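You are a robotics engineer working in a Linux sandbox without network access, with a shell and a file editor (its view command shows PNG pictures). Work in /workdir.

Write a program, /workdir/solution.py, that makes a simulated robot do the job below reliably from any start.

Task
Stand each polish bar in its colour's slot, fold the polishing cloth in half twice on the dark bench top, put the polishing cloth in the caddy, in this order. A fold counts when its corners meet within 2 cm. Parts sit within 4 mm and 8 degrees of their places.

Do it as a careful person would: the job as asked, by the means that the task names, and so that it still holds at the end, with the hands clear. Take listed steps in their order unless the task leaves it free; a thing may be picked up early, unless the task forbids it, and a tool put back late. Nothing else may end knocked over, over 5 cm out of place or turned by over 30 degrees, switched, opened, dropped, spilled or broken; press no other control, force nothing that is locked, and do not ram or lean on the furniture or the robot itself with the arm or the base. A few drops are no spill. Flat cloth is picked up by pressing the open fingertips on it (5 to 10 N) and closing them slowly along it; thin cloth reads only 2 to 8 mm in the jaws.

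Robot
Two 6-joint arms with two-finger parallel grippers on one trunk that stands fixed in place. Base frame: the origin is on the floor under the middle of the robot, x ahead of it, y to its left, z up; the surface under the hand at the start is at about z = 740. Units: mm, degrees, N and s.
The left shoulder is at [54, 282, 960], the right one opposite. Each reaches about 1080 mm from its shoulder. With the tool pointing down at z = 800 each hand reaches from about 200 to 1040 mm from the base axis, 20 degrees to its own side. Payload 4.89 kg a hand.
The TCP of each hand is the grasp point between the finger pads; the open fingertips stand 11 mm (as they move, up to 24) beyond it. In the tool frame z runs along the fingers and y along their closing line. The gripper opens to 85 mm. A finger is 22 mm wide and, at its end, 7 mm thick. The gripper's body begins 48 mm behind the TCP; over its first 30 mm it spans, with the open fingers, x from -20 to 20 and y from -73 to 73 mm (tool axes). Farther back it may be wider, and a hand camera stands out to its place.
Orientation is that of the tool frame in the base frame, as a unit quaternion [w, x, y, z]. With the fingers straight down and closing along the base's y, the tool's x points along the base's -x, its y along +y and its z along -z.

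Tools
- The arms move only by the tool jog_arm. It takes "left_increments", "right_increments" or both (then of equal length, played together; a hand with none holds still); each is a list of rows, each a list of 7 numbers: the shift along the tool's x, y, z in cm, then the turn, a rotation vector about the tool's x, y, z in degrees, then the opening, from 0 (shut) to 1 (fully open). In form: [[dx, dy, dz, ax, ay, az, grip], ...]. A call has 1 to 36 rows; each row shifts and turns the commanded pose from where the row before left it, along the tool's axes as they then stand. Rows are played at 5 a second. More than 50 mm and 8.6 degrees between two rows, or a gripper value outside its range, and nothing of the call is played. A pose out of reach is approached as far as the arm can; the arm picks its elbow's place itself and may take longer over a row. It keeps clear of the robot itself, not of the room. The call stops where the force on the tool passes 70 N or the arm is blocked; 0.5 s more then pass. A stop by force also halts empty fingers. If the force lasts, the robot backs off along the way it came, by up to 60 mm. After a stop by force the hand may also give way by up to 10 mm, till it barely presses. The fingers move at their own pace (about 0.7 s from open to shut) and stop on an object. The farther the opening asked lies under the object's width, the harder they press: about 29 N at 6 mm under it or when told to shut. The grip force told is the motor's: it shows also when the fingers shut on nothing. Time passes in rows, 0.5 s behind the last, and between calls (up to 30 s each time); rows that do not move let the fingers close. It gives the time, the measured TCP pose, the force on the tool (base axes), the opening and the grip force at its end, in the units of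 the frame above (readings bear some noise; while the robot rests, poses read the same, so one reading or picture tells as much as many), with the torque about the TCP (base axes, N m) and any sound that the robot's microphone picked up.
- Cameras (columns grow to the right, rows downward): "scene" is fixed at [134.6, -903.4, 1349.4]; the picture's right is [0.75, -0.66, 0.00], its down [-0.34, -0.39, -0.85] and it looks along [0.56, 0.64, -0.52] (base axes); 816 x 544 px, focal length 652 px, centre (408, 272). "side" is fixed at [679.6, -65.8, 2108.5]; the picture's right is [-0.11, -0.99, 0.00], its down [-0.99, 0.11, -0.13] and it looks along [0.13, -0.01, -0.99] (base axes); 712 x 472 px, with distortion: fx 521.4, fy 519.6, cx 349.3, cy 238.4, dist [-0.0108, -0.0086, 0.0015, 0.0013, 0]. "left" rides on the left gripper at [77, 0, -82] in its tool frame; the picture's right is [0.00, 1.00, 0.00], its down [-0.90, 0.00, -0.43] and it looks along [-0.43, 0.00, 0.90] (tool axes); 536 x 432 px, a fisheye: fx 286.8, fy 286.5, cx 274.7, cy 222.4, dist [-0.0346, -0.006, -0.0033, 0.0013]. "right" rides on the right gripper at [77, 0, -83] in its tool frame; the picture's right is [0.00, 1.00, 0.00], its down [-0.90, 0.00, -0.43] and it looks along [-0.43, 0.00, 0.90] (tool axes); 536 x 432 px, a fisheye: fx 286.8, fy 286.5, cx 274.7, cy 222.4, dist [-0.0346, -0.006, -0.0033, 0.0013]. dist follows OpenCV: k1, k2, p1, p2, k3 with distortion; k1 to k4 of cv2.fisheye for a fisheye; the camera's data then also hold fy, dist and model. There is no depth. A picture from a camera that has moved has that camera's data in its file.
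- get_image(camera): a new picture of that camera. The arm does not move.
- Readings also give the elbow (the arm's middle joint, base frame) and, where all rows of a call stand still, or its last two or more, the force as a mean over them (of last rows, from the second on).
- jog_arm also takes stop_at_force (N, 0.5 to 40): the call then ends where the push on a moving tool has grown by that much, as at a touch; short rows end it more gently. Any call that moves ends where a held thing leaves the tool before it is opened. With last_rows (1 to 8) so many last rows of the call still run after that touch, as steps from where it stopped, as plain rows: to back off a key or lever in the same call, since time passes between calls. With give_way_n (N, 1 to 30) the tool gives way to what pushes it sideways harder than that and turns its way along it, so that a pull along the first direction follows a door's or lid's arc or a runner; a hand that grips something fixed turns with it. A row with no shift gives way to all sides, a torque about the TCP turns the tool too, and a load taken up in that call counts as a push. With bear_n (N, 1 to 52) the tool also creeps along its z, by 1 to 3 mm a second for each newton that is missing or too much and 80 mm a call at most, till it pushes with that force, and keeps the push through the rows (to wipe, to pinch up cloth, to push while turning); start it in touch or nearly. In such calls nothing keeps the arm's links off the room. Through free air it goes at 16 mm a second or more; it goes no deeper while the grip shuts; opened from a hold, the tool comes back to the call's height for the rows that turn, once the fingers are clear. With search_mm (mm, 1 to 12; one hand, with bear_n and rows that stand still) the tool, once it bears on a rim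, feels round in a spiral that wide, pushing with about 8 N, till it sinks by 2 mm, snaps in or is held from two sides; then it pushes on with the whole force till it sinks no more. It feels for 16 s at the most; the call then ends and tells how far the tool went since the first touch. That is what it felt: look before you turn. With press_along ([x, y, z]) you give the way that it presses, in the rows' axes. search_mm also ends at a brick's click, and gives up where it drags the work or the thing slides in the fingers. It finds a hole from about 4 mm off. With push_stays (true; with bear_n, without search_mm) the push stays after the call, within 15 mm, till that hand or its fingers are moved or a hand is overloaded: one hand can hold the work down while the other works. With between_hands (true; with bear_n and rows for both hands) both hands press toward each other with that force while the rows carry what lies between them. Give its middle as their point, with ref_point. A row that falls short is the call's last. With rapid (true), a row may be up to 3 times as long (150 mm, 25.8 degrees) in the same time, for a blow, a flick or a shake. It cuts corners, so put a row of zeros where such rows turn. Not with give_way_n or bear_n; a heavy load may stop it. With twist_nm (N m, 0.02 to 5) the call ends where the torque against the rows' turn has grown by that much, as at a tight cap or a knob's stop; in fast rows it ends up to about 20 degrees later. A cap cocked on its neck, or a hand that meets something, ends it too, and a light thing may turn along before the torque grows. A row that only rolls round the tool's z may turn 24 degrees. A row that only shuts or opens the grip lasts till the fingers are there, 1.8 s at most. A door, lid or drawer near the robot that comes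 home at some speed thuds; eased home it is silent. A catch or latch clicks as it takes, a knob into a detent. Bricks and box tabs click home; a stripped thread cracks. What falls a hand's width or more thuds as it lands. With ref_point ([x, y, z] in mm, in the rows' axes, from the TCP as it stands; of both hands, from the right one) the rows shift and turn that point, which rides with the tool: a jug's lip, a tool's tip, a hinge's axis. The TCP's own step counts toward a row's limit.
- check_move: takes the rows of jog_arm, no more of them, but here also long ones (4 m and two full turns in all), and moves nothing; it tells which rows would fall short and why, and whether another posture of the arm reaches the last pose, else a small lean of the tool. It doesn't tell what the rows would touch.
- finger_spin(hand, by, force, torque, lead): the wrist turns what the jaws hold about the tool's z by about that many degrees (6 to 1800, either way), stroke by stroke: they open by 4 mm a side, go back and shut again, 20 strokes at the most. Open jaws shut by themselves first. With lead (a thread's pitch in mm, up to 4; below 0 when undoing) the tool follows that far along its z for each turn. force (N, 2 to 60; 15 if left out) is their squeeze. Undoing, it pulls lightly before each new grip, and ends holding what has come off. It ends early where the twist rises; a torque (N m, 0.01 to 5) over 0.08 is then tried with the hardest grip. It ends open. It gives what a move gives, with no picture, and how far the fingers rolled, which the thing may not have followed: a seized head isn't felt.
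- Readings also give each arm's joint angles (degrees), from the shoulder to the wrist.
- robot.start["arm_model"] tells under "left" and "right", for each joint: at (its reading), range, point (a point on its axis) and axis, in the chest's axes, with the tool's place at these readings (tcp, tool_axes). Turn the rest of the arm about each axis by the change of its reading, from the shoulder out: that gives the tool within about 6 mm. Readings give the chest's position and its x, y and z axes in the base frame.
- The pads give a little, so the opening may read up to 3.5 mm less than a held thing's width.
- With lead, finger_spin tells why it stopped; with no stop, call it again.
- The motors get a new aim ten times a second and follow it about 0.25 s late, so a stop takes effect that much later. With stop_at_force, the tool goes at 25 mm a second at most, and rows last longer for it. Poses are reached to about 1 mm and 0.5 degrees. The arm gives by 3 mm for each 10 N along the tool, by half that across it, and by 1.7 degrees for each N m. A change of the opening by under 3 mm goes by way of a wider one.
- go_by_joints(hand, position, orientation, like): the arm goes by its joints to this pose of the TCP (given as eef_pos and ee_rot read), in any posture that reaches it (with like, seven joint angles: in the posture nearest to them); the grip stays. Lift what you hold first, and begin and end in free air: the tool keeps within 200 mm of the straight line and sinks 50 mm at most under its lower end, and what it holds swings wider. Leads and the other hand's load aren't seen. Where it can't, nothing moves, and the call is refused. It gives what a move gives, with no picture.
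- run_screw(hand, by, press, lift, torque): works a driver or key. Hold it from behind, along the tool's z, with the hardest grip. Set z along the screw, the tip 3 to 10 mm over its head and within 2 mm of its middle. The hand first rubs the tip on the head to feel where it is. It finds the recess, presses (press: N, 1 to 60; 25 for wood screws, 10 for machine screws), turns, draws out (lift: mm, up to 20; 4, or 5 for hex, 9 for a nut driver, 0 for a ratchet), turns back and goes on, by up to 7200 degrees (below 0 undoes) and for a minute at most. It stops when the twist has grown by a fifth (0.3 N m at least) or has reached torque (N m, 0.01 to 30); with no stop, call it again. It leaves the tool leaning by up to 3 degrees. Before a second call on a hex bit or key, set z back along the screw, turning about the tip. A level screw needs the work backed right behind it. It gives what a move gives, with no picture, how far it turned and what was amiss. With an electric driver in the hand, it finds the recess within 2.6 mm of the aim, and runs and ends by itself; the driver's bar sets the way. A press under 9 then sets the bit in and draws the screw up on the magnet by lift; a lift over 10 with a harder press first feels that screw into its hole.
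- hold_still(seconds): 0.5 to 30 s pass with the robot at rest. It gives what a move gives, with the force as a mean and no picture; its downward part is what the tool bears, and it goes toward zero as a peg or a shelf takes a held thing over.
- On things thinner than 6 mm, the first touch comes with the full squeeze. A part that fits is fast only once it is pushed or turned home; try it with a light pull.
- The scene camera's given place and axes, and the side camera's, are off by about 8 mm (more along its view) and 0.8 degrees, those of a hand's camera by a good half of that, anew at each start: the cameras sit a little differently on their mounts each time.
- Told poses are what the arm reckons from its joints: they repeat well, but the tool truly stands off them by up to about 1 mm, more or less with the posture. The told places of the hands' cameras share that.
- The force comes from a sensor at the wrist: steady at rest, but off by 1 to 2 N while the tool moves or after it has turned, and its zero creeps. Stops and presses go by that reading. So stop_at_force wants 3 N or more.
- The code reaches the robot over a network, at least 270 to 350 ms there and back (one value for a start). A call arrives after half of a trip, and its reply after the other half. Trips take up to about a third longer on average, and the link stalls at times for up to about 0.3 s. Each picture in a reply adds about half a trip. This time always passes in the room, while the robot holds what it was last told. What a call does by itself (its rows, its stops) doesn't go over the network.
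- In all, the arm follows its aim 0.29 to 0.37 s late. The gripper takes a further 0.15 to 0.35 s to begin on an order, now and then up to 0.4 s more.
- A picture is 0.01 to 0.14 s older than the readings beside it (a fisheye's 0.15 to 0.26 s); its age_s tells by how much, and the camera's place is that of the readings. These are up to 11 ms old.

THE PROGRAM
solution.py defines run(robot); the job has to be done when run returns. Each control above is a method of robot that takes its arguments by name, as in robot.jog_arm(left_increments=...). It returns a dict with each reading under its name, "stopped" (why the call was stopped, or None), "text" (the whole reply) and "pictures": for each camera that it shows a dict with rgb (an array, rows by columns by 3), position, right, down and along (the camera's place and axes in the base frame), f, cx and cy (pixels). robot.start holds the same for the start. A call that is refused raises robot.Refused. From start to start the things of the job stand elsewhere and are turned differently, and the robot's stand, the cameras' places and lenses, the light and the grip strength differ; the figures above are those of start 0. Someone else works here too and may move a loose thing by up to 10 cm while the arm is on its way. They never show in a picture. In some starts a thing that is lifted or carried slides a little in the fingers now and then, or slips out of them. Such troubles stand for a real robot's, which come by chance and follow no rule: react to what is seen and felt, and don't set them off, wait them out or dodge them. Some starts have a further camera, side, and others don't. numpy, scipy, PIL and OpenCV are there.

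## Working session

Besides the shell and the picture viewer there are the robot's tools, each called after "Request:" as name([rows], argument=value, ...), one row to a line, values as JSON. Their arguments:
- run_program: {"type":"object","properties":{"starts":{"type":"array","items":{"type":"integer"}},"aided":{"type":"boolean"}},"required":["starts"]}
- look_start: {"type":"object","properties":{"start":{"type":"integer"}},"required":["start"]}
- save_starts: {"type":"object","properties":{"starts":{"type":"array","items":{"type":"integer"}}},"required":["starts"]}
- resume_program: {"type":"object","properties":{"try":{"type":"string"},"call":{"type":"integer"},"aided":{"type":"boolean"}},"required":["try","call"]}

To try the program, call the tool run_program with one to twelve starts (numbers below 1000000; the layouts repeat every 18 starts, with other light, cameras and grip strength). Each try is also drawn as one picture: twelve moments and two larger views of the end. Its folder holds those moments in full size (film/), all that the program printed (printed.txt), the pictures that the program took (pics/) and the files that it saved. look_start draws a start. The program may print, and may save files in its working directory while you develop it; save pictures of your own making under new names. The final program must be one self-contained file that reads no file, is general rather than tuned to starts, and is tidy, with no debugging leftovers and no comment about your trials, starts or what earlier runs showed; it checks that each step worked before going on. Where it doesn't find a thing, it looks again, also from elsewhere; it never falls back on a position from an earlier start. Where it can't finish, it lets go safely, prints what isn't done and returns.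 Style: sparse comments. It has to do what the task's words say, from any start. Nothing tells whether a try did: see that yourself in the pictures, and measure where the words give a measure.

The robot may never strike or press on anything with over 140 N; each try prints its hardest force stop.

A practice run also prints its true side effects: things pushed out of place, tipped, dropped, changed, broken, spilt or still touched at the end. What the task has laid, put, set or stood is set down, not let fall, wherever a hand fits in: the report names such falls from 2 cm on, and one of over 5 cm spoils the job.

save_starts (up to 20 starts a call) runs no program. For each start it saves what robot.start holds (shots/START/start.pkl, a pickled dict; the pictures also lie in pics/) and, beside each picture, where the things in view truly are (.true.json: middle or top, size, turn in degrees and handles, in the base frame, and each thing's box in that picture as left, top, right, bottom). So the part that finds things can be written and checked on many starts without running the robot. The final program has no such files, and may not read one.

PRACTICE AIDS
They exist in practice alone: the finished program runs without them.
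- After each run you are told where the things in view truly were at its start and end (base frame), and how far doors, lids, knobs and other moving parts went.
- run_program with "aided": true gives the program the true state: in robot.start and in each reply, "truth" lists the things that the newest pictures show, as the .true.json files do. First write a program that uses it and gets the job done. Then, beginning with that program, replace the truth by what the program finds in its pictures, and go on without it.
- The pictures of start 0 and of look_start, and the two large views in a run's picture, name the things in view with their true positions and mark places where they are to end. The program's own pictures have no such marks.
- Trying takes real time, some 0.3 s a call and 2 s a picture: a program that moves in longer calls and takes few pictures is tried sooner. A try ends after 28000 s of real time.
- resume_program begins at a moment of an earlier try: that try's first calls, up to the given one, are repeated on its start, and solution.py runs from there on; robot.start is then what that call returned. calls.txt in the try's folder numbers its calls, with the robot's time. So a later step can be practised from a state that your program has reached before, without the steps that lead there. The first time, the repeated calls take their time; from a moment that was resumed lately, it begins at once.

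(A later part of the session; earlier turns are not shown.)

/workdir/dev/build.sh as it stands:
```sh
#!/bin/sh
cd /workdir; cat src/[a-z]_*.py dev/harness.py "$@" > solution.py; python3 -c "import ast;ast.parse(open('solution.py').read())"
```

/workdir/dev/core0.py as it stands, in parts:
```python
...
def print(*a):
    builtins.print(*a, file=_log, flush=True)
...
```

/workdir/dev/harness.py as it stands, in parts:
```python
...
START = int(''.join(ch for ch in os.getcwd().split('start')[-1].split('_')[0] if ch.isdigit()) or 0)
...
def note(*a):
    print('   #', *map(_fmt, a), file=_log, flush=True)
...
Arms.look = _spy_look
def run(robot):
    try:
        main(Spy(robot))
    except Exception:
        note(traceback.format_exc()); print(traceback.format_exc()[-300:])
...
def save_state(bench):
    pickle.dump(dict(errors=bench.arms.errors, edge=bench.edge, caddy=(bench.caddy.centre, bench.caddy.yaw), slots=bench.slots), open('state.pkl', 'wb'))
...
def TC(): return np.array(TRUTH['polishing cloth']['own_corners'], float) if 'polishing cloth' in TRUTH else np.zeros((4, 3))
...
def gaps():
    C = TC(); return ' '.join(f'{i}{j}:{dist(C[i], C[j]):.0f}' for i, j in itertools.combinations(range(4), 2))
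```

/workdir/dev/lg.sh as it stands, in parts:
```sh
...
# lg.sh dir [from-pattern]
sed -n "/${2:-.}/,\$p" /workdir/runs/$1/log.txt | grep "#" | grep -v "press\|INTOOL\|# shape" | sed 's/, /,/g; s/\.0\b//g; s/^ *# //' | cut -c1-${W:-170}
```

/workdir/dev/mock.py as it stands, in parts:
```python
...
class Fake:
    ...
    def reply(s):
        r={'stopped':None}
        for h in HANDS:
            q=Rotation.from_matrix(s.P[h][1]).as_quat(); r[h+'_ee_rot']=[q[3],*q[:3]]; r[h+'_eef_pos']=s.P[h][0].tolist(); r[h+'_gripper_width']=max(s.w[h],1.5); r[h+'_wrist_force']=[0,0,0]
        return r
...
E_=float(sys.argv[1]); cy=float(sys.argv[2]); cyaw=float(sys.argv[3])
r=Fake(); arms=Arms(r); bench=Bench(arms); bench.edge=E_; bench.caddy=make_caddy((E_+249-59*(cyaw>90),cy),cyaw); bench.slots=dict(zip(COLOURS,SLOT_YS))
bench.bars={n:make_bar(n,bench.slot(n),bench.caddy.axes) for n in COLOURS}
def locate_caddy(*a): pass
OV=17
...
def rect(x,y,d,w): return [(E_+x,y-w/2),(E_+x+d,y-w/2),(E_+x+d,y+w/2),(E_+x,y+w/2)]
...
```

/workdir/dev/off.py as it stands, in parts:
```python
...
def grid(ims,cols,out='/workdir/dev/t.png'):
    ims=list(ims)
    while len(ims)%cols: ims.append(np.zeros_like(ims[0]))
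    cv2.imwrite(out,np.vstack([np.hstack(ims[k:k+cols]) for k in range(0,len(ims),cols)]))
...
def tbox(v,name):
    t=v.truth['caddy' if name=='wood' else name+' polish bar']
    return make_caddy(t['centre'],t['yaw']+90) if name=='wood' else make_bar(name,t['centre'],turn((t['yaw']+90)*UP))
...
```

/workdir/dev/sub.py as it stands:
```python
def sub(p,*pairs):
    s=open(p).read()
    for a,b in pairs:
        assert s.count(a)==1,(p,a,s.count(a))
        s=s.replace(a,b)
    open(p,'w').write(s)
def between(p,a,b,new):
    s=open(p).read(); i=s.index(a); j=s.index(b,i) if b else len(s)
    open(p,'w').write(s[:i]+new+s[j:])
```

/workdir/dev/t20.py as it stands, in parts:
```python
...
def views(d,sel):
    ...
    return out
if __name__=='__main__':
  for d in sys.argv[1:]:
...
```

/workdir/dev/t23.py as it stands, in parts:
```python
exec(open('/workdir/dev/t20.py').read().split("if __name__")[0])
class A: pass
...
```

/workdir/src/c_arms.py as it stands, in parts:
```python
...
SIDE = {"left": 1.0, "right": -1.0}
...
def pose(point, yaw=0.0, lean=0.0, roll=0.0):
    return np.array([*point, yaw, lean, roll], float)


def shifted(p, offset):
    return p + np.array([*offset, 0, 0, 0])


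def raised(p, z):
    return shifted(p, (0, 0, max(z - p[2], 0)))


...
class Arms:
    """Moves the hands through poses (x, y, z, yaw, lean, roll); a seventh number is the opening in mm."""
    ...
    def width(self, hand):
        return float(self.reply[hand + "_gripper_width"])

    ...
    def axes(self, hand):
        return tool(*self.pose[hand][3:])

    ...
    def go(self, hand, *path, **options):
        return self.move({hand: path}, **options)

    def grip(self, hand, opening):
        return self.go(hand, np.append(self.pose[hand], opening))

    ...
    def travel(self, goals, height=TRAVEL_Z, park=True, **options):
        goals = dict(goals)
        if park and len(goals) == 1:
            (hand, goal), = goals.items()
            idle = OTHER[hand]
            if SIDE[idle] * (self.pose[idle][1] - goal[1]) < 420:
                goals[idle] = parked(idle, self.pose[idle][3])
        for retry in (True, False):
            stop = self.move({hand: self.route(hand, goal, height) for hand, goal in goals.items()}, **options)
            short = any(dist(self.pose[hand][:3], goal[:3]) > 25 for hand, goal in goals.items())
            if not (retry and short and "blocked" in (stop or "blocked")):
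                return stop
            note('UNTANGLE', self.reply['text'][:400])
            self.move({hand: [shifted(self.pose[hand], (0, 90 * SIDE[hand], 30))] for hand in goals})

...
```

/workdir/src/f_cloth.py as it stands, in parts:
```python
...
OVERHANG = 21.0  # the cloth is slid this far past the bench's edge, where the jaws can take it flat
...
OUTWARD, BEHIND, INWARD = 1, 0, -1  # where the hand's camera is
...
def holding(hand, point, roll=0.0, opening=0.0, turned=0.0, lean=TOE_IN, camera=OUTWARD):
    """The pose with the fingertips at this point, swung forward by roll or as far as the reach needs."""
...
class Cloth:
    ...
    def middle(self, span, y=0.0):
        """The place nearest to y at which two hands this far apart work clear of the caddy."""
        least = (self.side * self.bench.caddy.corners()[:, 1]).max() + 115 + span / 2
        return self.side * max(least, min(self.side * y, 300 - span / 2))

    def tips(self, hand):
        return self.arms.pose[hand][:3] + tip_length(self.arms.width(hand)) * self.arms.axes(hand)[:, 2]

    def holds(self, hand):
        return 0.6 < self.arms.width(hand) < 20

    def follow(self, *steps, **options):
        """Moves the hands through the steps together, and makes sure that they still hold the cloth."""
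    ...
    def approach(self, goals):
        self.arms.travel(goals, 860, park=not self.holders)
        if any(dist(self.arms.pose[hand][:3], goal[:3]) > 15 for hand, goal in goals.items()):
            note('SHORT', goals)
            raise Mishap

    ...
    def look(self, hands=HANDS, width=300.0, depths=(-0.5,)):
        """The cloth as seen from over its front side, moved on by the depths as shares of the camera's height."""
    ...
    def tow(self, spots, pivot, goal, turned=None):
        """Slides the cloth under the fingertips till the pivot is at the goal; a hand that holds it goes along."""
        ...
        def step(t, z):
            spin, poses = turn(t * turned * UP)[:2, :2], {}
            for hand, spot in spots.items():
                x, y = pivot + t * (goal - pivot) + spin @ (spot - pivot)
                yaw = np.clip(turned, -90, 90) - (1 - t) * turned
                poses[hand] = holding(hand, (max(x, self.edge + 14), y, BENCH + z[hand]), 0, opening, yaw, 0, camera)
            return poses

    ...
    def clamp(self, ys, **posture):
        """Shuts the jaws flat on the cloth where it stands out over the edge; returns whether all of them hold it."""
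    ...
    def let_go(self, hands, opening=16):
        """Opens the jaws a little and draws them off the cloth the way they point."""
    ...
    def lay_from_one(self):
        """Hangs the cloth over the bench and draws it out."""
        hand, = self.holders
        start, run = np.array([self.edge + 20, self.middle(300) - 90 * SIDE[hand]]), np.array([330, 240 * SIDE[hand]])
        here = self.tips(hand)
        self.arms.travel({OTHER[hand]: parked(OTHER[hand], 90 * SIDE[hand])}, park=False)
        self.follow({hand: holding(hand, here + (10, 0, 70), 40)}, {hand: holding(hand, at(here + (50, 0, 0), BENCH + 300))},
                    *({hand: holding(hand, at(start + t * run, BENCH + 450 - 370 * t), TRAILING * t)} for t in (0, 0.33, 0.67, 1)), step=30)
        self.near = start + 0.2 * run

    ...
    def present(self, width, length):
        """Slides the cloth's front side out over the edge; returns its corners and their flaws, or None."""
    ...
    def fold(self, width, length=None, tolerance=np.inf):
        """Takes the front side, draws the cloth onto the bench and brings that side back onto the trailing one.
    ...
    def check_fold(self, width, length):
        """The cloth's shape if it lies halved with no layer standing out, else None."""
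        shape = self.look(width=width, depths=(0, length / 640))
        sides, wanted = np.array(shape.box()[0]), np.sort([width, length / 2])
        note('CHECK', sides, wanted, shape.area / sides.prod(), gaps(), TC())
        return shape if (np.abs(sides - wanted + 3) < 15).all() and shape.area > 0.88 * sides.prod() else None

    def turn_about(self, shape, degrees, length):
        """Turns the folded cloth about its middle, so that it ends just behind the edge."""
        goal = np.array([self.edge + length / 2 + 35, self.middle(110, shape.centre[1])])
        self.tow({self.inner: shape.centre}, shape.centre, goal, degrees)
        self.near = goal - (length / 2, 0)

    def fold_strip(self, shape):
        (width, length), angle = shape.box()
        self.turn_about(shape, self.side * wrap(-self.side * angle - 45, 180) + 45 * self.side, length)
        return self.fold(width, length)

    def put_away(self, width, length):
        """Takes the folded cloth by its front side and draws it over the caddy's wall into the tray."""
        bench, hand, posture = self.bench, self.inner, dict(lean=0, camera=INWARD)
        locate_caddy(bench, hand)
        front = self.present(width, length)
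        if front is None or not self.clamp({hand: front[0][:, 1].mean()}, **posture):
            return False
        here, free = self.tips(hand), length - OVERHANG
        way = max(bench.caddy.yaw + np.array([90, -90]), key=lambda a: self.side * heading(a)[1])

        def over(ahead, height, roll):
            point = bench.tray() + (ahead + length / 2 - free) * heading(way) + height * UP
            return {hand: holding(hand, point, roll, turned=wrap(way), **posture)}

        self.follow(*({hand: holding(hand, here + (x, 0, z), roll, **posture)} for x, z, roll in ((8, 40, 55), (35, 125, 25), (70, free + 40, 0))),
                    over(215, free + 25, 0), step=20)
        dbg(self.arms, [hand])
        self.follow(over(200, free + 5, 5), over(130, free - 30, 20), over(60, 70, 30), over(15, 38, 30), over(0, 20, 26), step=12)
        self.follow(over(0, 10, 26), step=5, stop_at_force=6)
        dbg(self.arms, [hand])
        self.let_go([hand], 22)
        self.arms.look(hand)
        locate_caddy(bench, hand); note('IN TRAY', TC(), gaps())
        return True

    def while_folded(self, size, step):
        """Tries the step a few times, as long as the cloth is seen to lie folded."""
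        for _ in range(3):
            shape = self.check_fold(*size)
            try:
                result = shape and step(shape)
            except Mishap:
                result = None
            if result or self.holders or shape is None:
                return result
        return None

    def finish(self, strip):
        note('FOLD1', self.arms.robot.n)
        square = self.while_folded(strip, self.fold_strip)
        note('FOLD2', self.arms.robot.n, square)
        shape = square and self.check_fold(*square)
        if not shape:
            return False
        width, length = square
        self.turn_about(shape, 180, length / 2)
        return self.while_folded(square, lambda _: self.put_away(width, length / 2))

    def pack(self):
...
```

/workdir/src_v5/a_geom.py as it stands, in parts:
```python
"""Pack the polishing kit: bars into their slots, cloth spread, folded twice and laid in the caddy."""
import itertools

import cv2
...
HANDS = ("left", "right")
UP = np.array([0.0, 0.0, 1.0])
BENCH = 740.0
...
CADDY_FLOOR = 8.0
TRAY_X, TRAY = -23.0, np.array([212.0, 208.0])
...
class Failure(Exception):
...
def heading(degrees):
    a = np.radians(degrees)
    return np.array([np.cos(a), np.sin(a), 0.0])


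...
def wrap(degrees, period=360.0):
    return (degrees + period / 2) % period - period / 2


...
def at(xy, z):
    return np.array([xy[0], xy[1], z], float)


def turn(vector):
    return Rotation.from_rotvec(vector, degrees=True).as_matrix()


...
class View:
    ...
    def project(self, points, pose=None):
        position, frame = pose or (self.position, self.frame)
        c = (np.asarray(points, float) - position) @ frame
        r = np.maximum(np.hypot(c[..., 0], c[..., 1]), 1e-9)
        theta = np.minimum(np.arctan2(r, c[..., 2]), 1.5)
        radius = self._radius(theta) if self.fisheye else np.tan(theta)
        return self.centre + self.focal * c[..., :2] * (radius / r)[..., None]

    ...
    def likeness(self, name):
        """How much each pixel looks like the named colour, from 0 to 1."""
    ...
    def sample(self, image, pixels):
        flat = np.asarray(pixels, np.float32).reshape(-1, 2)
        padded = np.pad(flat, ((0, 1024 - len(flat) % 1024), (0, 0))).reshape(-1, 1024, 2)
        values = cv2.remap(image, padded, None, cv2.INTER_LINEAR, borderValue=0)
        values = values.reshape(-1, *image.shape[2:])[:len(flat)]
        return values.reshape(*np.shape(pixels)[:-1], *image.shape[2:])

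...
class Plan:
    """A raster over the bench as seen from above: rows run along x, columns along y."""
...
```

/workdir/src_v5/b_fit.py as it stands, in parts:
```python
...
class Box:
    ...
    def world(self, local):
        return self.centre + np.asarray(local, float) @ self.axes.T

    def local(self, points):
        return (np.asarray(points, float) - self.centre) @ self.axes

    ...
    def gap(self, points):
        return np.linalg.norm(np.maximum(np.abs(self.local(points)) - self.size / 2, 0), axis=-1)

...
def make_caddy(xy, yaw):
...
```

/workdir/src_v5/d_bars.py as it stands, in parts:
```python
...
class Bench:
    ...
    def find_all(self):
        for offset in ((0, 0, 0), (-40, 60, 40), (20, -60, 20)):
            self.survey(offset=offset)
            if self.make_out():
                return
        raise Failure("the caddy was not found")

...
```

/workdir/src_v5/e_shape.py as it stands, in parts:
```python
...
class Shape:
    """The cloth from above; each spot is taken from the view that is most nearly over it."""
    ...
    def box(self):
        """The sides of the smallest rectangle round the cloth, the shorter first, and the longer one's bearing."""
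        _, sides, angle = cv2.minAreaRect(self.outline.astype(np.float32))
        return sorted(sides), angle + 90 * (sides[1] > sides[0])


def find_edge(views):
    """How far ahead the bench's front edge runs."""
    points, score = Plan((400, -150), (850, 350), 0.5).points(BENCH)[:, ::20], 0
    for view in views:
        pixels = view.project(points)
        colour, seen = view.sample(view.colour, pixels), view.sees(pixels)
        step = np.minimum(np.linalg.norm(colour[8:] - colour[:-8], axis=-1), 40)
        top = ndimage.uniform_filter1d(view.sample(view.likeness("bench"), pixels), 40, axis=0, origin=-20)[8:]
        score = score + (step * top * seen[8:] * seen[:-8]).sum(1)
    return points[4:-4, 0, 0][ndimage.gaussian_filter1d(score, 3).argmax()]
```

View /workdir/dev/t.png

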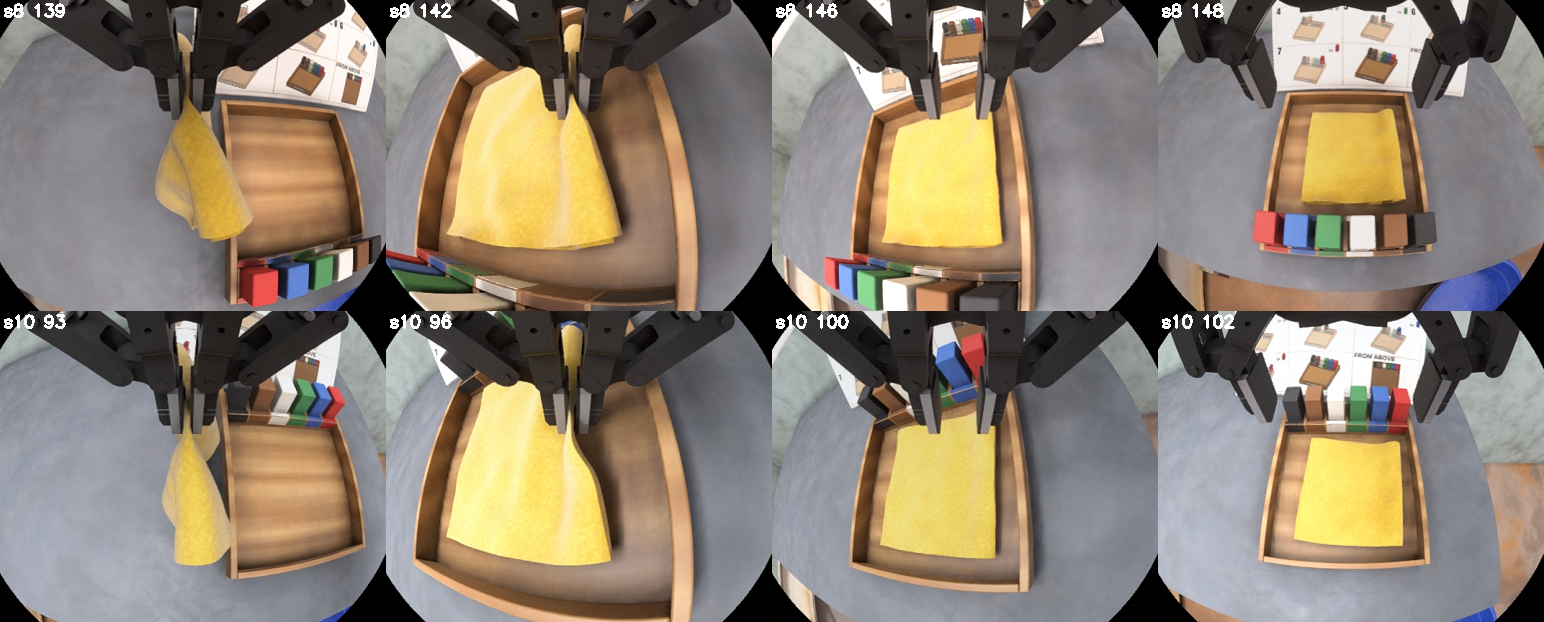

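```bash
cd /workdir; python3 - <<'E'
import cv2,glob,numpy as np
def pick(d,lo,hi): return [cv2.imread(f) for f in sorted(glob.glob(f'runs/{d}/shape_*.png')) if lo<=int(f[-8:-4])<=hi]
ims=pick('024_start8',40,70)[:3]+pick('023_start10',0,20)[:2]
cv2.imwrite('dev/t.png',np.hstack(ims))
E
sed -n '/FOLD1/,/# front/p' runs/024_start8/log.txt | grep -v "] look" | cut -c1-150;  sed -n '/FOLD1/,/# front/p' runs/023_start10/log.txt | grep " r n" | cut -c1-150; grep "^left hand out\|right hand out" runs/024_start8/log.txt
```

```text
   # FOLD1 38
[39] t=455/284 l n=13 p=[604.9,246.6,978.5] F=[-0.2,0.0,0.0] w=85.1 gf=0.1  
[39] t=455/284 r n=13 p=[605.1,66.0,978.7] F=[-0.5,-0.2,0.6] w=85.1 gf=0.1  
[42] t=458/291 l n=6 p=[769.3,247.9,978.9] F=[-0.2,0.0,0.4] w=85.1 gf=0.0  
[42] t=458/291 r n=6 p=[769.4,65.6,978.4] F=[-0.8,-0.2,0.4] w=85.1 gf=0.0  
   # shape 44 49.35 0.51 rss 159
   # CHECK [169.7, 300.3] [164.0, 297.7] 0.97 01:293 02:296 03:8 12:3 13:286 23:288 [[613.0, 306.0, 747.0], [597.0, 13.0, 746.0], [595.0, 11.0, 745.0]
[45] t=463/301 l n=15 p=[559.8,479.2,1000.0] F=[1.4,0.1,0.3] w=85.1 gf=0.0  
[45] t=463/301 r n=15 p=[689.1,154.4,827.0] F=[8.1,-3.2,0.2] w=85.1 gf=0.1  
[46] t=465/303 r n=3 p=[688.6,153.4,768.7] F=[8.0,-3.2,0.7] w=85.1 gf=0.1  
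[47] t=466/310 r n=4 p=[688.5,153.9,753.0] F=[7.7,-2.3,2.9] w=85.1 gf=0.1  
   # press 0.16
[48] t=474/355 r n=33 p=[777.3,155.0,756.3] F=[-4.5,1.6,10.1] w=85.5 gf=2.2  
[49] t=476/362 r n=3 p=[779.6,153.4,814.3] F=[-0.6,0.2,-0.1] w=85.1 gf=0.1  
[50] t=479/366 l n=11 p=[498.8,244.8,978.7] F=[0.7,0.4,0.0] w=85.1 gf=0.1  
[50] t=479/366 r n=11 p=[496.9,62.3,978.5] F=[-0.5,-0.2,0.0] w=85.1 gf=0.0  
   # shape 52 44.10 0.46 rss 157
   # front [[649.0, 258.2], [620.1, 94.5]] [2.8, 6.5] [[620.0, 95.0, 747.0], [834.0, 9.0, 746.0], [835.0, 6.0, 745.0], [625.0, 93.0, 744.0]]
[1] t=498/3 r n=7 p=[657.2,-92.3,979.0] F=[0.7,-0.1,0.3] w=85.2 gf=0.0  
[4] t=501/9 r n=6 p=[820.9,-90.5,978.8] F=[0.0,-0.9,0.4] w=85.2 gf=0.0  
[7] t=506/17 r n=14 p=[744.4,-1.1,826.0] F=[-0.5,-0.3,0.7] w=85.2 gf=0.0  
[8] t=507/19 r n=3 p=[744.9,-0.8,769.4] F=[-0.2,0.0,0.4] w=85.2 gf=0.1  
[9] t=509/22 r n=4 p=[744.8,-0.6,753.6] F=[-1.0,-0.9,4.6] w=85.2 gf=0.3  
[10] t=516/54 r n=31 p=[829.8,-1.5,753.4] F=[-1.4,-0.8,7.8] w=86.0 gf=0.9  
[11] t=518/58 r n=3 p=[830.4,-1.3,816.9] F=[0.2,-0.5,0.2] w=85.2 gf=0.0  
[12] t=522/61 r n=14 p=[548.2,-92.2,977.8] F=[0.7,-0.2,0.8] w=85.2 gf=0.0  
left hand out of reach, approached as far as the arm can: row 3 (row 3: the arm would meet the 
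```

View /workdir/dev/t.png

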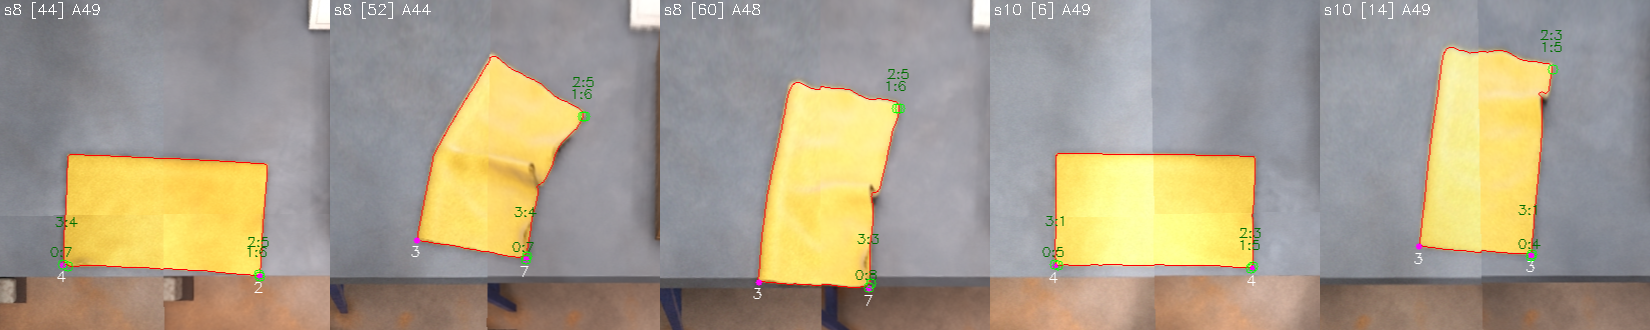

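```bash
cd /workdir; python3 - <<'E'
import re,glob,numpy as np
for f in sorted(glob.glob('runs/02[1-4]_*/log.txt')):
    out=[]
    for l in open(f):
        m=re.match(r'\[(\d+)\] t=\S+ (\w) n=(\d+) p=(\[.*?\]) F=(\[.*?\]) w=(\S+)',l)
        if m:
            p,F=eval(m[4]),eval(m[5])
            if (np.linalg.norm(F)>6 and p[2]>815 and 'stop_at' not in l) or np.linalg.norm(F)>16: out.append(f"{m[1]}{m[2]}{np.round(p).astype(int).tolist()}F{np.round(F).astype(int).tolist()}w{float(m[6]):.0f}".replace(' ',''))
    print(f[5:-8],len(out),*out[:9])
E
```

```text
021_start10 1 135l[674,302,769]F[6,3,16]w0
021_start12 14 7l[800,231,930]F[3,5,-2]w85 10l[800,330,930]F[-4,-6,3]w85 146l[807,219,859]F[4,6,-2]w70 220l[684,281,1098]F[-4,-5,3]w85 222l[926,365,840]F[-5,-6,4]w0 225l[624,298,768]F[0,-5,16]w0 226l[619,298,828]F[-4,-6,2]w0 227l[376,218,1099]F[-4,-5,3]w85 229l[529,290,863]F[-5,-5,3]w70
021_start13 0
021_start15 3 185l[673,301,770]F[6,-3,17]w0 192l[683,301,770]F[-5,-1,18]w0 199l[679,298,770]F[-5,-4,18]w0
021_start16 0
021_start7 3 193l[683,249,769]F[-6,0,18]w0 200l[685,253,769]F[-6,0,18]w0 342r[750,7,828]F[-1,1,-6]w80
021_start8 15 7r[800,-390,930]F[-7,2,0]w85 10r[800,-289,930]F[7,-3,0]w85 58r[682,-385,883]F[-7,2,0]w70 60r[682,-385,849]F[-7,2,1]w43 64r[675,-229,912]F[7,-2,-2]w26 66r[674,-228,868]F[7,-2,-2]w26 86r[661,-570,884]F[6,-2,0]w70 121l[624,301,768]F[8,1,14]w0 130r[559,-479,1000]F[-8,4,0]w85
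021_start9 1 287r[744,0,828]F[7,-2,0]w80
022_start10 0
023_start10 0
024_start8 20 45r[689,154,827]F[8,-3,0]w85 53r[689,167,825]F[8,-3,1]w85 57r[634,176,818]F[6,-3,-1]w85 61r[635,173,825]F[8,-3,0]w85 65r[629,176,819]F[8,-3,0]w85 69r[630,172,825]F[8,-3,1]w85 73r[629,176,819]F[8,-3,0]w85 100r[680,66,826]F[16,-6,1]w85 101r[681,66,769]F[16,-7,1]w85
```

```bash
cd /workdir; cat > /tmp/t.py <<'E'
exec(open('/workdir/dev/t20.py').read().split("if __name__")[0])
ims=[]
for d in ['021_start7','021_start9','021_start12','021_start13','021_start16','023_start10','024_start8','019_start14','019_start11','018_start0','018_start3','018_start5']:
    n=max(int(l[1:l.index(']')]) for l in open(f'/workdir/runs/{d}/log.txt') if '] look' in l)
    v,=views('/workdir/runs/'+d,[n]); c=tbox(v,'wood')
    if d.endswith('t8'): c=make_caddy(c.centre,180)
    else: c=make_caddy(c.centre,wrap(c.yaw,180))
    t=c.world([TRAY_X,0,-10])
    s=Shape([v],Plan(t[:2]-200,t[:2]+200,1.5),t[2]+4)
    L=c.local(np.c_[s.outline,np.full(len(s.outline),750)])[:,:2]-(TRAY_X,0)
    px=v.project(t+[0,0,4]); print(d,np.round(s.box()[0]),round(s.area/np.prod(s.box()[0]),2),np.abs(L).max(0).round(),v.sample(v.tones,px[None]).round(2))
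    ims.append(cv2.resize(cv2.cvtColor((255*v.likeness('cloth')).astype(np.uint8),cv2.COLOR_GRAY2BGR),None,fx=.45,fy=.45))
grid(ims,6)
E
python3 /tmp/t.py
```

```text
021_start7 [160. 175.] 0.94 [86. 96.] [[ 0.05 -0.63  0.08]]
021_start9 [154. 175.] 0.95 [89. 85.] [[ 0.02 -0.63  0.09]]
021_start12 [153. 176.] 0.96 [91. 86.] [[ 0.04 -0.6   0.13]]
021_start13 [154. 172.] 0.96 [88. 90.] [[ 0.02 -0.72  0.05]]
021_start16 [165. 174.] 0.92 [87. 99.] [[ 0.12 -0.76  0.09]]
023_start10 [154. 178.] 0.95 [98. 93.] [[ 0.1  -0.79  0.05]]
024_start8 [153. 178.] 0.93 [94. 88.] [[ 0.15 -0.86  0.15]]
019_start14 [156. 184.] 0.85 [98. 95.] [[ 0.01 -0.67  0.02]]
019_start11 [166. 168.] 0.9 [ 94. 102.] [[ 0.09 -0.71  0.07]]
018_start0 [159. 161.] 0.77 [ 86. 100.] [[ 0.2  -0.98 -0.06]]
018_start3 [153. 167.] 0.72 [ 86. 109.] [[ 0.16 -0.89  0.04]]
018_start5 [151. 178.] 0.81 [ 82. 106.] [[ 0.21 -0.96 -0.08]]
```

View /workdir/dev/t.png

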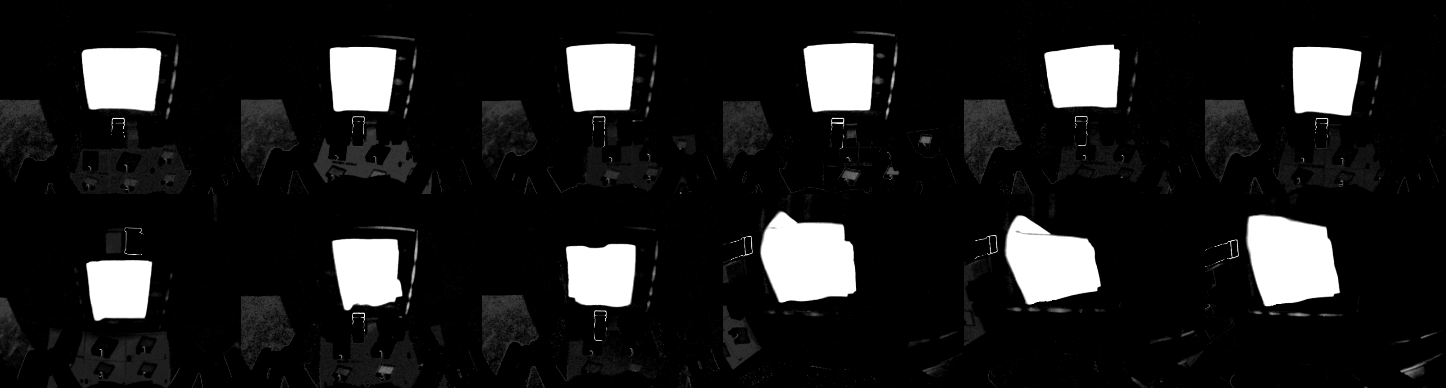

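```bash
cd /workdir; grep -h -B3 -A3 "bear_n" dev/*.py | cut -c1-200 | head -30; cat > /tmp/e.py <<'E'
import sys; sys.path.insert(0,'dev')
from sub import *
sub('src/c_arms.py',("self.reply['text'][:400]","stop"))
sub('src/f_cloth.py',
("                yaw = np.clip(turned, -90, 90) - (1 - t) * turned\n",""),
("0, opening, yaw, 0, camera)","0, opening, (t - 0.5) * turned, 0, camera)"),
('''        self.follow({hand: holding(hand, here + (10, 0, 70), 40)}, {hand: holding(hand, at(here + (50, 0, 0), BENCH + 300))},
                    *({hand''','''        if here[2] < BENCH + 100:
            self.follow({hand: holding(hand, here + (10, 0, 70), 40)}, {hand: holding(hand, at(here + (50, 0, 0), BENCH + 300))}, step=30)
        self.follow(*({hand'''),
('''        sides, wanted = np.array(shape.box()[0]), np.sort([width, length / 2])
        note('CHECK', sides, wanted, shape.area / sides.prod(), gaps(), TC())
        return shape if (np.abs(sides - wanted + 3) < 15).all() and shape.area > 0.88 * sides.prod() else None
''','''        return shape if shape.fills(width, length / 2) else None
'''))
sub('src/e_shape.py',('''

def find_edge''','''
    def fills(self, width, length, slack=0.0):
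        """Whether the cloth covers a rectangle of this size, with no layer standing out or turned under."""
        sides = np.array(self.box()[0])
        excess = sides - np.sort([width, length])
        note('CHECK', sides, excess, self.area / sides.prod(), gaps(), TC())
        return bool(-18 < excess.min() and excess.max() < 12 + slack and self.area > 0.9 * sides.prod())


def find_edge'''))
between('src/f_cloth.py','    def turn_about(self','    def while_folded','''    def fold_strip(self, shape):
        """Turns the once folded cloth end on and folds it again."""
        (width, length), angle = shape.box()
        degrees = self.side * (wrap(45 - self.side * angle, 180) - 45)
        if abs(degrees) > 25:
            goal, back = np.array([self.edge + length / 2 + 8, self.middle(180)]), turn(-degrees * UP)[:2, :2]
            self.tow({hand: shape.centre + SIDE[hand] * back @ (115 * self.side, 42) for hand in HANDS}, shape.centre, goal, degrees)
            self.near = goal - (length / 2, 0)
        return self.fold(width, length)

    def turn_crease_to_front(self, shape):
        goal = np.array([self.edge + 120, self.middle(110, shape.centre[1])])
        self.tow({self.inner: shape.centre}, shape.centre, goal, 180)
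        self.near = goal - (80, 0)

    def pinch_up(self, shape):
        """Lifts the cloth off the caddy by a spot that is clear of its walls."""
        hand, caddy = self.inner, self.bench.caddy
        points = shape.plan.points(BENCH + CADDY_FLOOR)[shape.depth > 0]
        room = np.maximum(caddy.gap(points), (TRAY / 2 - np.abs(caddy.local(points)[:, :2] - (TRAY_X, 0))).min(1))
        spot = points[(np.minimum(shape.depth[shape.depth > 0], 50) + 2 * np.minimum(room, 70)).argmax()]

        def above(height, opening):
            return {hand: holding(hand, spot + height * UP, 0, opening, lean=0, camera=BEHIND)}

        self.approach(above(110, 60))
        self.follow(above(-12, 60), step=5, stop_at_force=5)
        self.arms.go(hand, np.append(self.arms.pose[hand], 0), least=14, bear_n=8)
        self.holders = [hand] * self.holds(hand)
        self.follow(above(150, 0), above(400, 0), step=24)

    def lay_in_tray(self, length):
        """Carries the cloth to the caddy and draws it over the wall, which keeps its layers together."""
        bench, hand = self.bench, self.inner
        here, free = self.tips(hand), length - OVERHANG
        way = max(wrap(bench.caddy.yaw + np.array([90, -90])), key=lambda a: self.side * heading(a)[1])

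        def held(point, roll, turned=0.0):
            return {hand: holding(hand, point, roll, 0, turned, 0, INWARD)}

        def over(ahead, height, roll):
            return held(bench.tray() + (ahead + length / 2 - free + 6) * heading(way) + height * UP, roll, way)

        self.follow(held(here + (8, 0, 40), 55), held(here + (35, 0, 125), 25), held(here + (70, 0, free + 40), 0),
                    over(210, free + 25, 0), step=20)
        self.follow(over(195, free + 5, 5), over(125, free - 30, 20), over(55, 70, 30), over(12, 38, 30), over(0, 20, 26), step=12)
        self.follow(over(0, 10, 26), step=5, stop_at_force=6)
        self.let_go([hand], 22)

    def put_away(self, width, length):
        """Returns whether the cloth lies folded in the tray; if it lies there badly, it is taken out again."""
        bench, hand = self.bench, self.inner
        locate_caddy(bench, hand)
        front = self.present(width, length)
        if front is None or not self.clamp({hand: front[0][:, 1].mean()}, lean=0, camera=INWARD):
            return False
        with contextlib.suppress(Mishap):
            self.lay_in_tray(length)
        self.near = None
        for _ in range(3):
            view, tray = locate_caddy(bench, hand), bench.tray()
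            shape = Shape([view], Plan(tray[:2] - 240, tray[:2] + 240, 1.5), tray[2] + 8)
            if not shape.found or bench.caddy.gap(shape.plan.points(tray[2])[shape.depth > 0]).min() > 40:
                return False
            beyond = np.abs((shape.outline - tray[:2]) @ bench.caddy.axes[:2, :2]) - TRAY / 2
            note('IN TRAY', beyond.max(), TC(), gaps())
            if beyond.max() < 2 and shape.fills(width, length, 5) and not FORCE_REDO.pop():
                return True
            self.pinch_up(shape)
            if self.holders:
                return False
        raise Failure("the cloth lies untidily in the caddy")

''')
sub('src/f_cloth.py',("        self.turn_about(shape, 180, length / 2)\n","        self.turn_crease_to_front(shape)\n"))
sub('src/a_geom.py',("import itertools\n","import contextlib\nimport itertools\n"))
open('src/g_run.py','w').write('''

# ---------------------------------------------------------------- the job

def withdraw(bench):
    """Sets down whatever is still held and takes both hands clear."""
    arms = bench.arms
    for hand in HANDS:
        if arms.opening[hand] == 0 and arms.width(hand) > 0.6:
            over = shifted(arms.pose[hand], (max(bench.edge + 60 - arms.pose[hand][0], 0), 0, 0))
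            arms.travel({hand: raised(over, BENCH + 60)}, BENCH + 100, park=False)
            arms.go(hand, shifted(over, (0, 0, BENCH + 30 - over[2])), step=5, stop_at_force=6)
            arms.grip(hand, arms.width(hand) + 16)
    arms.travel({hand: np.append(pose((600, 330 * SIDE[hand], 1030)), 85) for hand in HANDS})


def run(robot):
    bench = Bench(Arms(robot))
    to_do = ["stand the bars in their slots", "fold the cloth twice and put it in the caddy"]
    try:
        bench.find_all()
        place_bars(bench)
        to_do.pop(0)
        Cloth(bench).pack()
        print("The bars stand in their slots and the folded cloth lies in the caddy.")
    except (Failure, robot.Refused) as trouble:
        print(f"Not done: {'; '.join(to_do)} ({trouble})")
    finally:
        withdraw(bench)
''')
sub('dev/harness.py',("def run(robot):\n","job = run\nFORCE_REDO = [False] * 20\ndef run(robot):\n"))
E
python3 /tmp/e.py
cat > dev/m9.py <<'E'
_find_all = Bench.find_all
def _fa(self):
    _find_all(self); note('EDGE', self.edge); save_state(self)
Bench.find_all = _fa
_pb = place_bars
def place_bars(bench):
    _pb(bench); note('BARS DONE', bench.arms.robot.n); save_state(bench)
if START in (1001, 1002): FORCE_REDO.append(True)
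def main(robot):
    job(robot)
E
sh dev/build.sh dev/m9.py
python3 - <<'E'
import sys; sys.path.insert(0,'/workdir/dev')
from sub import *
sub('/workdir/dev/mock.py',("def locate_caddy(*a): pass","""FORCE_REDO=[False,False,True]
def locate_caddy(b,h):
    arms.travel({h:np.append(pose(at(b.caddy.centre+(-50,0,0),960),0,4),85)}); t=b.tray(); r.script.insert(0,rect(t[0]-E_-73,t[1],146,160)); v=arms.look(h); r.script.pop(0); return v"""))
E
python3 dev/mock.py 645 -420 0 0 2>&1 | sed -n '/FOLD1/,$p' | grep -v "SHAPE\|front\|press" | cut -c1-100 | awk 'NR<16||NR>85' | head -80
```

```text
    g.look('left')
    r = g.go(left=[((p[0], p[1], 750), R, 0.5)], opts=dict(stop_at_force=5), step=5)
    print(r['text'])
    r = g.go(left=[(None, None, 0.5), (None, None, 0)], n=8, opts=dict(bear_n=7))
    print(r['text'])
    g.look('left')
    g.go(left=[((p[0]-20, p[1], 850), R, 0)], step=20)
--
    g.go(**{h: [(p + [0, 0, 8], R, w / 85)]}, step=25)
    g.go(**{h: [(p + [0, 0, -press - ext], R, w / 85)]}, step=5)
    if bear:
        g.go(**{h: [(None, R, 0)]}, n=n, opts=dict(bear_n=bear))
    else:
        ws = np.linspace(w, 0, n + 1)[1:]
        g.go(**{h: [(p + [0, 0, -press - np.interp(x, [0, 20, 42, 60, 85], [0, .4, 2.4, 5.5, 13])], R, x / 85) for x in ws]})
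  # FOLD1 61
62 l 13 [664, 106, 979, -90, 5, 0] 85 margin 59 
62 r 13 [664, -106, 979, 90, 5, 0] 85 margin 59 
63 l 6 [813, 106, 979, -90, 5, 0] 85 margin 57 
63 r 6 [813, -106, 979, 90, 5, 0] 85 margin 57 
  # CHECK [148.5, 331.3] [-0.5, 0.9] 1.0  
64 l 9 [696, 115, 839, -45, 0, 0] 0 margin 57 
64 r 9 [780, -115, 839, 135, 0, 0] 0 margin 38 
65 l 3 [696, 115, 782, -45, 0, 0] 0 margin 65 
65 r 3 [780, -115, 782, 135, 0, 0] 0 margin 38 
66 l 4 [696, 115, 765, -45, 0, 0] 0 margin 65 
66 r 4 [780, -115, 765, 135, 0, 0] 0 margin 38 
67 l 35 [929, 42, 763, -136, -9, 8] 0 margin 4 
67 r 35 [704, -42, 764, 45, 0, 0] 0 margin 38 
68 l 3 [927, 42, 833, -136, -11, 11] 0 margin 9 
110 r 26 [871, -486, 790, 0, 0, 26] 0 margin 37 
111 r 3 [871, -486, 780, 0, 0, 26] 0 margin 41 
112 r 4 [871, -486, 782, 0, 0, 26] 22 margin 41 
113 r 4 [871, -510, 801, 0, 0, 26] 22 margin 41 
114 r 4 [871, -517, 867, 0, 0, 26] 22 margin 41 
115 r 7 [844, -420, 960, 0, 4, 0] 85 margin 41 
  # IN TRAY -27.5  
  # CHECK [142.5, 153.0] [-5.2, -12.6] 1.0  
116 r 5 [846, -447, 877, 0, 0, 0] 60 margin 64 
117 r 25 [846, -447, 754, 0, 0, 0] 60 margin 65 
118 r 14 [846, -447, 754, 0, 0, 0] 0 margin 65 
119 r 18 [843, -447, 1172, 0, 6, 0] 0 margin 16 
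120 l 3 [560, 480, 1000, -90, 0, 0] 85 margin 48 
121 r 20 [681, 72, 1196, 90, 15, 1] 0 margin 5 
122 r 19 [989, -156, 842, 90, 15, -14] 0 margin 4 
123 l 14 [539, 28, 1098, -90, 5, 20] 85 margin 48 
124 l 5 [432, -14, 1098, -90, 5, 20] 85 margin 56 
125 l 9 [578, 70, 863, -90, 15, 30] 70 margin 56 
126 l 5 [561, 70, 752, -90, 15, 65] 70 margin 57 
127 l 5 [628, 70, 752, -90, 15, 65] 70 margin 57 
128 l 6 [621, 73, 756, -90, 15, 65] 0 margin 60 
129 l 20 [685, 167, 1133, -90, 15, 0] 0 margin 50 
129 r 20 [685, -251, 1133, 90, 15, 0] 0 margin 7 
130 l 2 [685, 172, 1133, -90, 15, 0] 0 margin 50 
130 r 2 [685, -256, 1133, 90, 15, 0] 0 margin 50 
  # stretched 415.6
131 l 1 [685, 167, 1133, -90, 15, 0] 0 margin 50 
131 r 1 [685, -251, 1133, 90, 15, 0] 0 margin 50 
132 l 21 [808, 219, 872, -90, 15, -20] 0 margin 47 
132 r 21 [808, -199, 872, 90, 15, 20] 0 margin 44 
133 l 7 [876, 219, 773, -90, 15, -16] 0 margin 3 
133 r 7 [876, -199, 773, 90, 15, 16] 0 margin 9 
134 r 4 [876, -199, 776, 90, 15, 16] 30 margin 9 
135 r 4 [894, -199, 800, 90, 15, 16] 30 margin -11 !!!!!
136 r 4 [899, -199, 867, 90, 15, 16] 30 margin -27 !!!!!
137 r 15 [463, 24, 1098, 90, 5, -20] 85 margin -11 !!!!!
Traceback (most recent call last):
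  File "/workdir/dev/mock.py", line 47, in <module>
    t=time.process_time(); c.pack(); print(time.process_time()-t)
                           ~~~~~~^^
  File "src", line 1525, in pack
  File "src", line 1348, in spread
  File "src", line 1232, in look
  File "src", line 627, in look
  File "/workdir/dev/mock.py", line 31, in get_image
    v=View(camera,pic,p,R,85,np.zeros(6)); t=np.linspace(0,1,30)[:,None]; Q=np.array(s.script[0],flo
                                                                                     ~~~~~~~~^^^
IndexError: list index out of range
```

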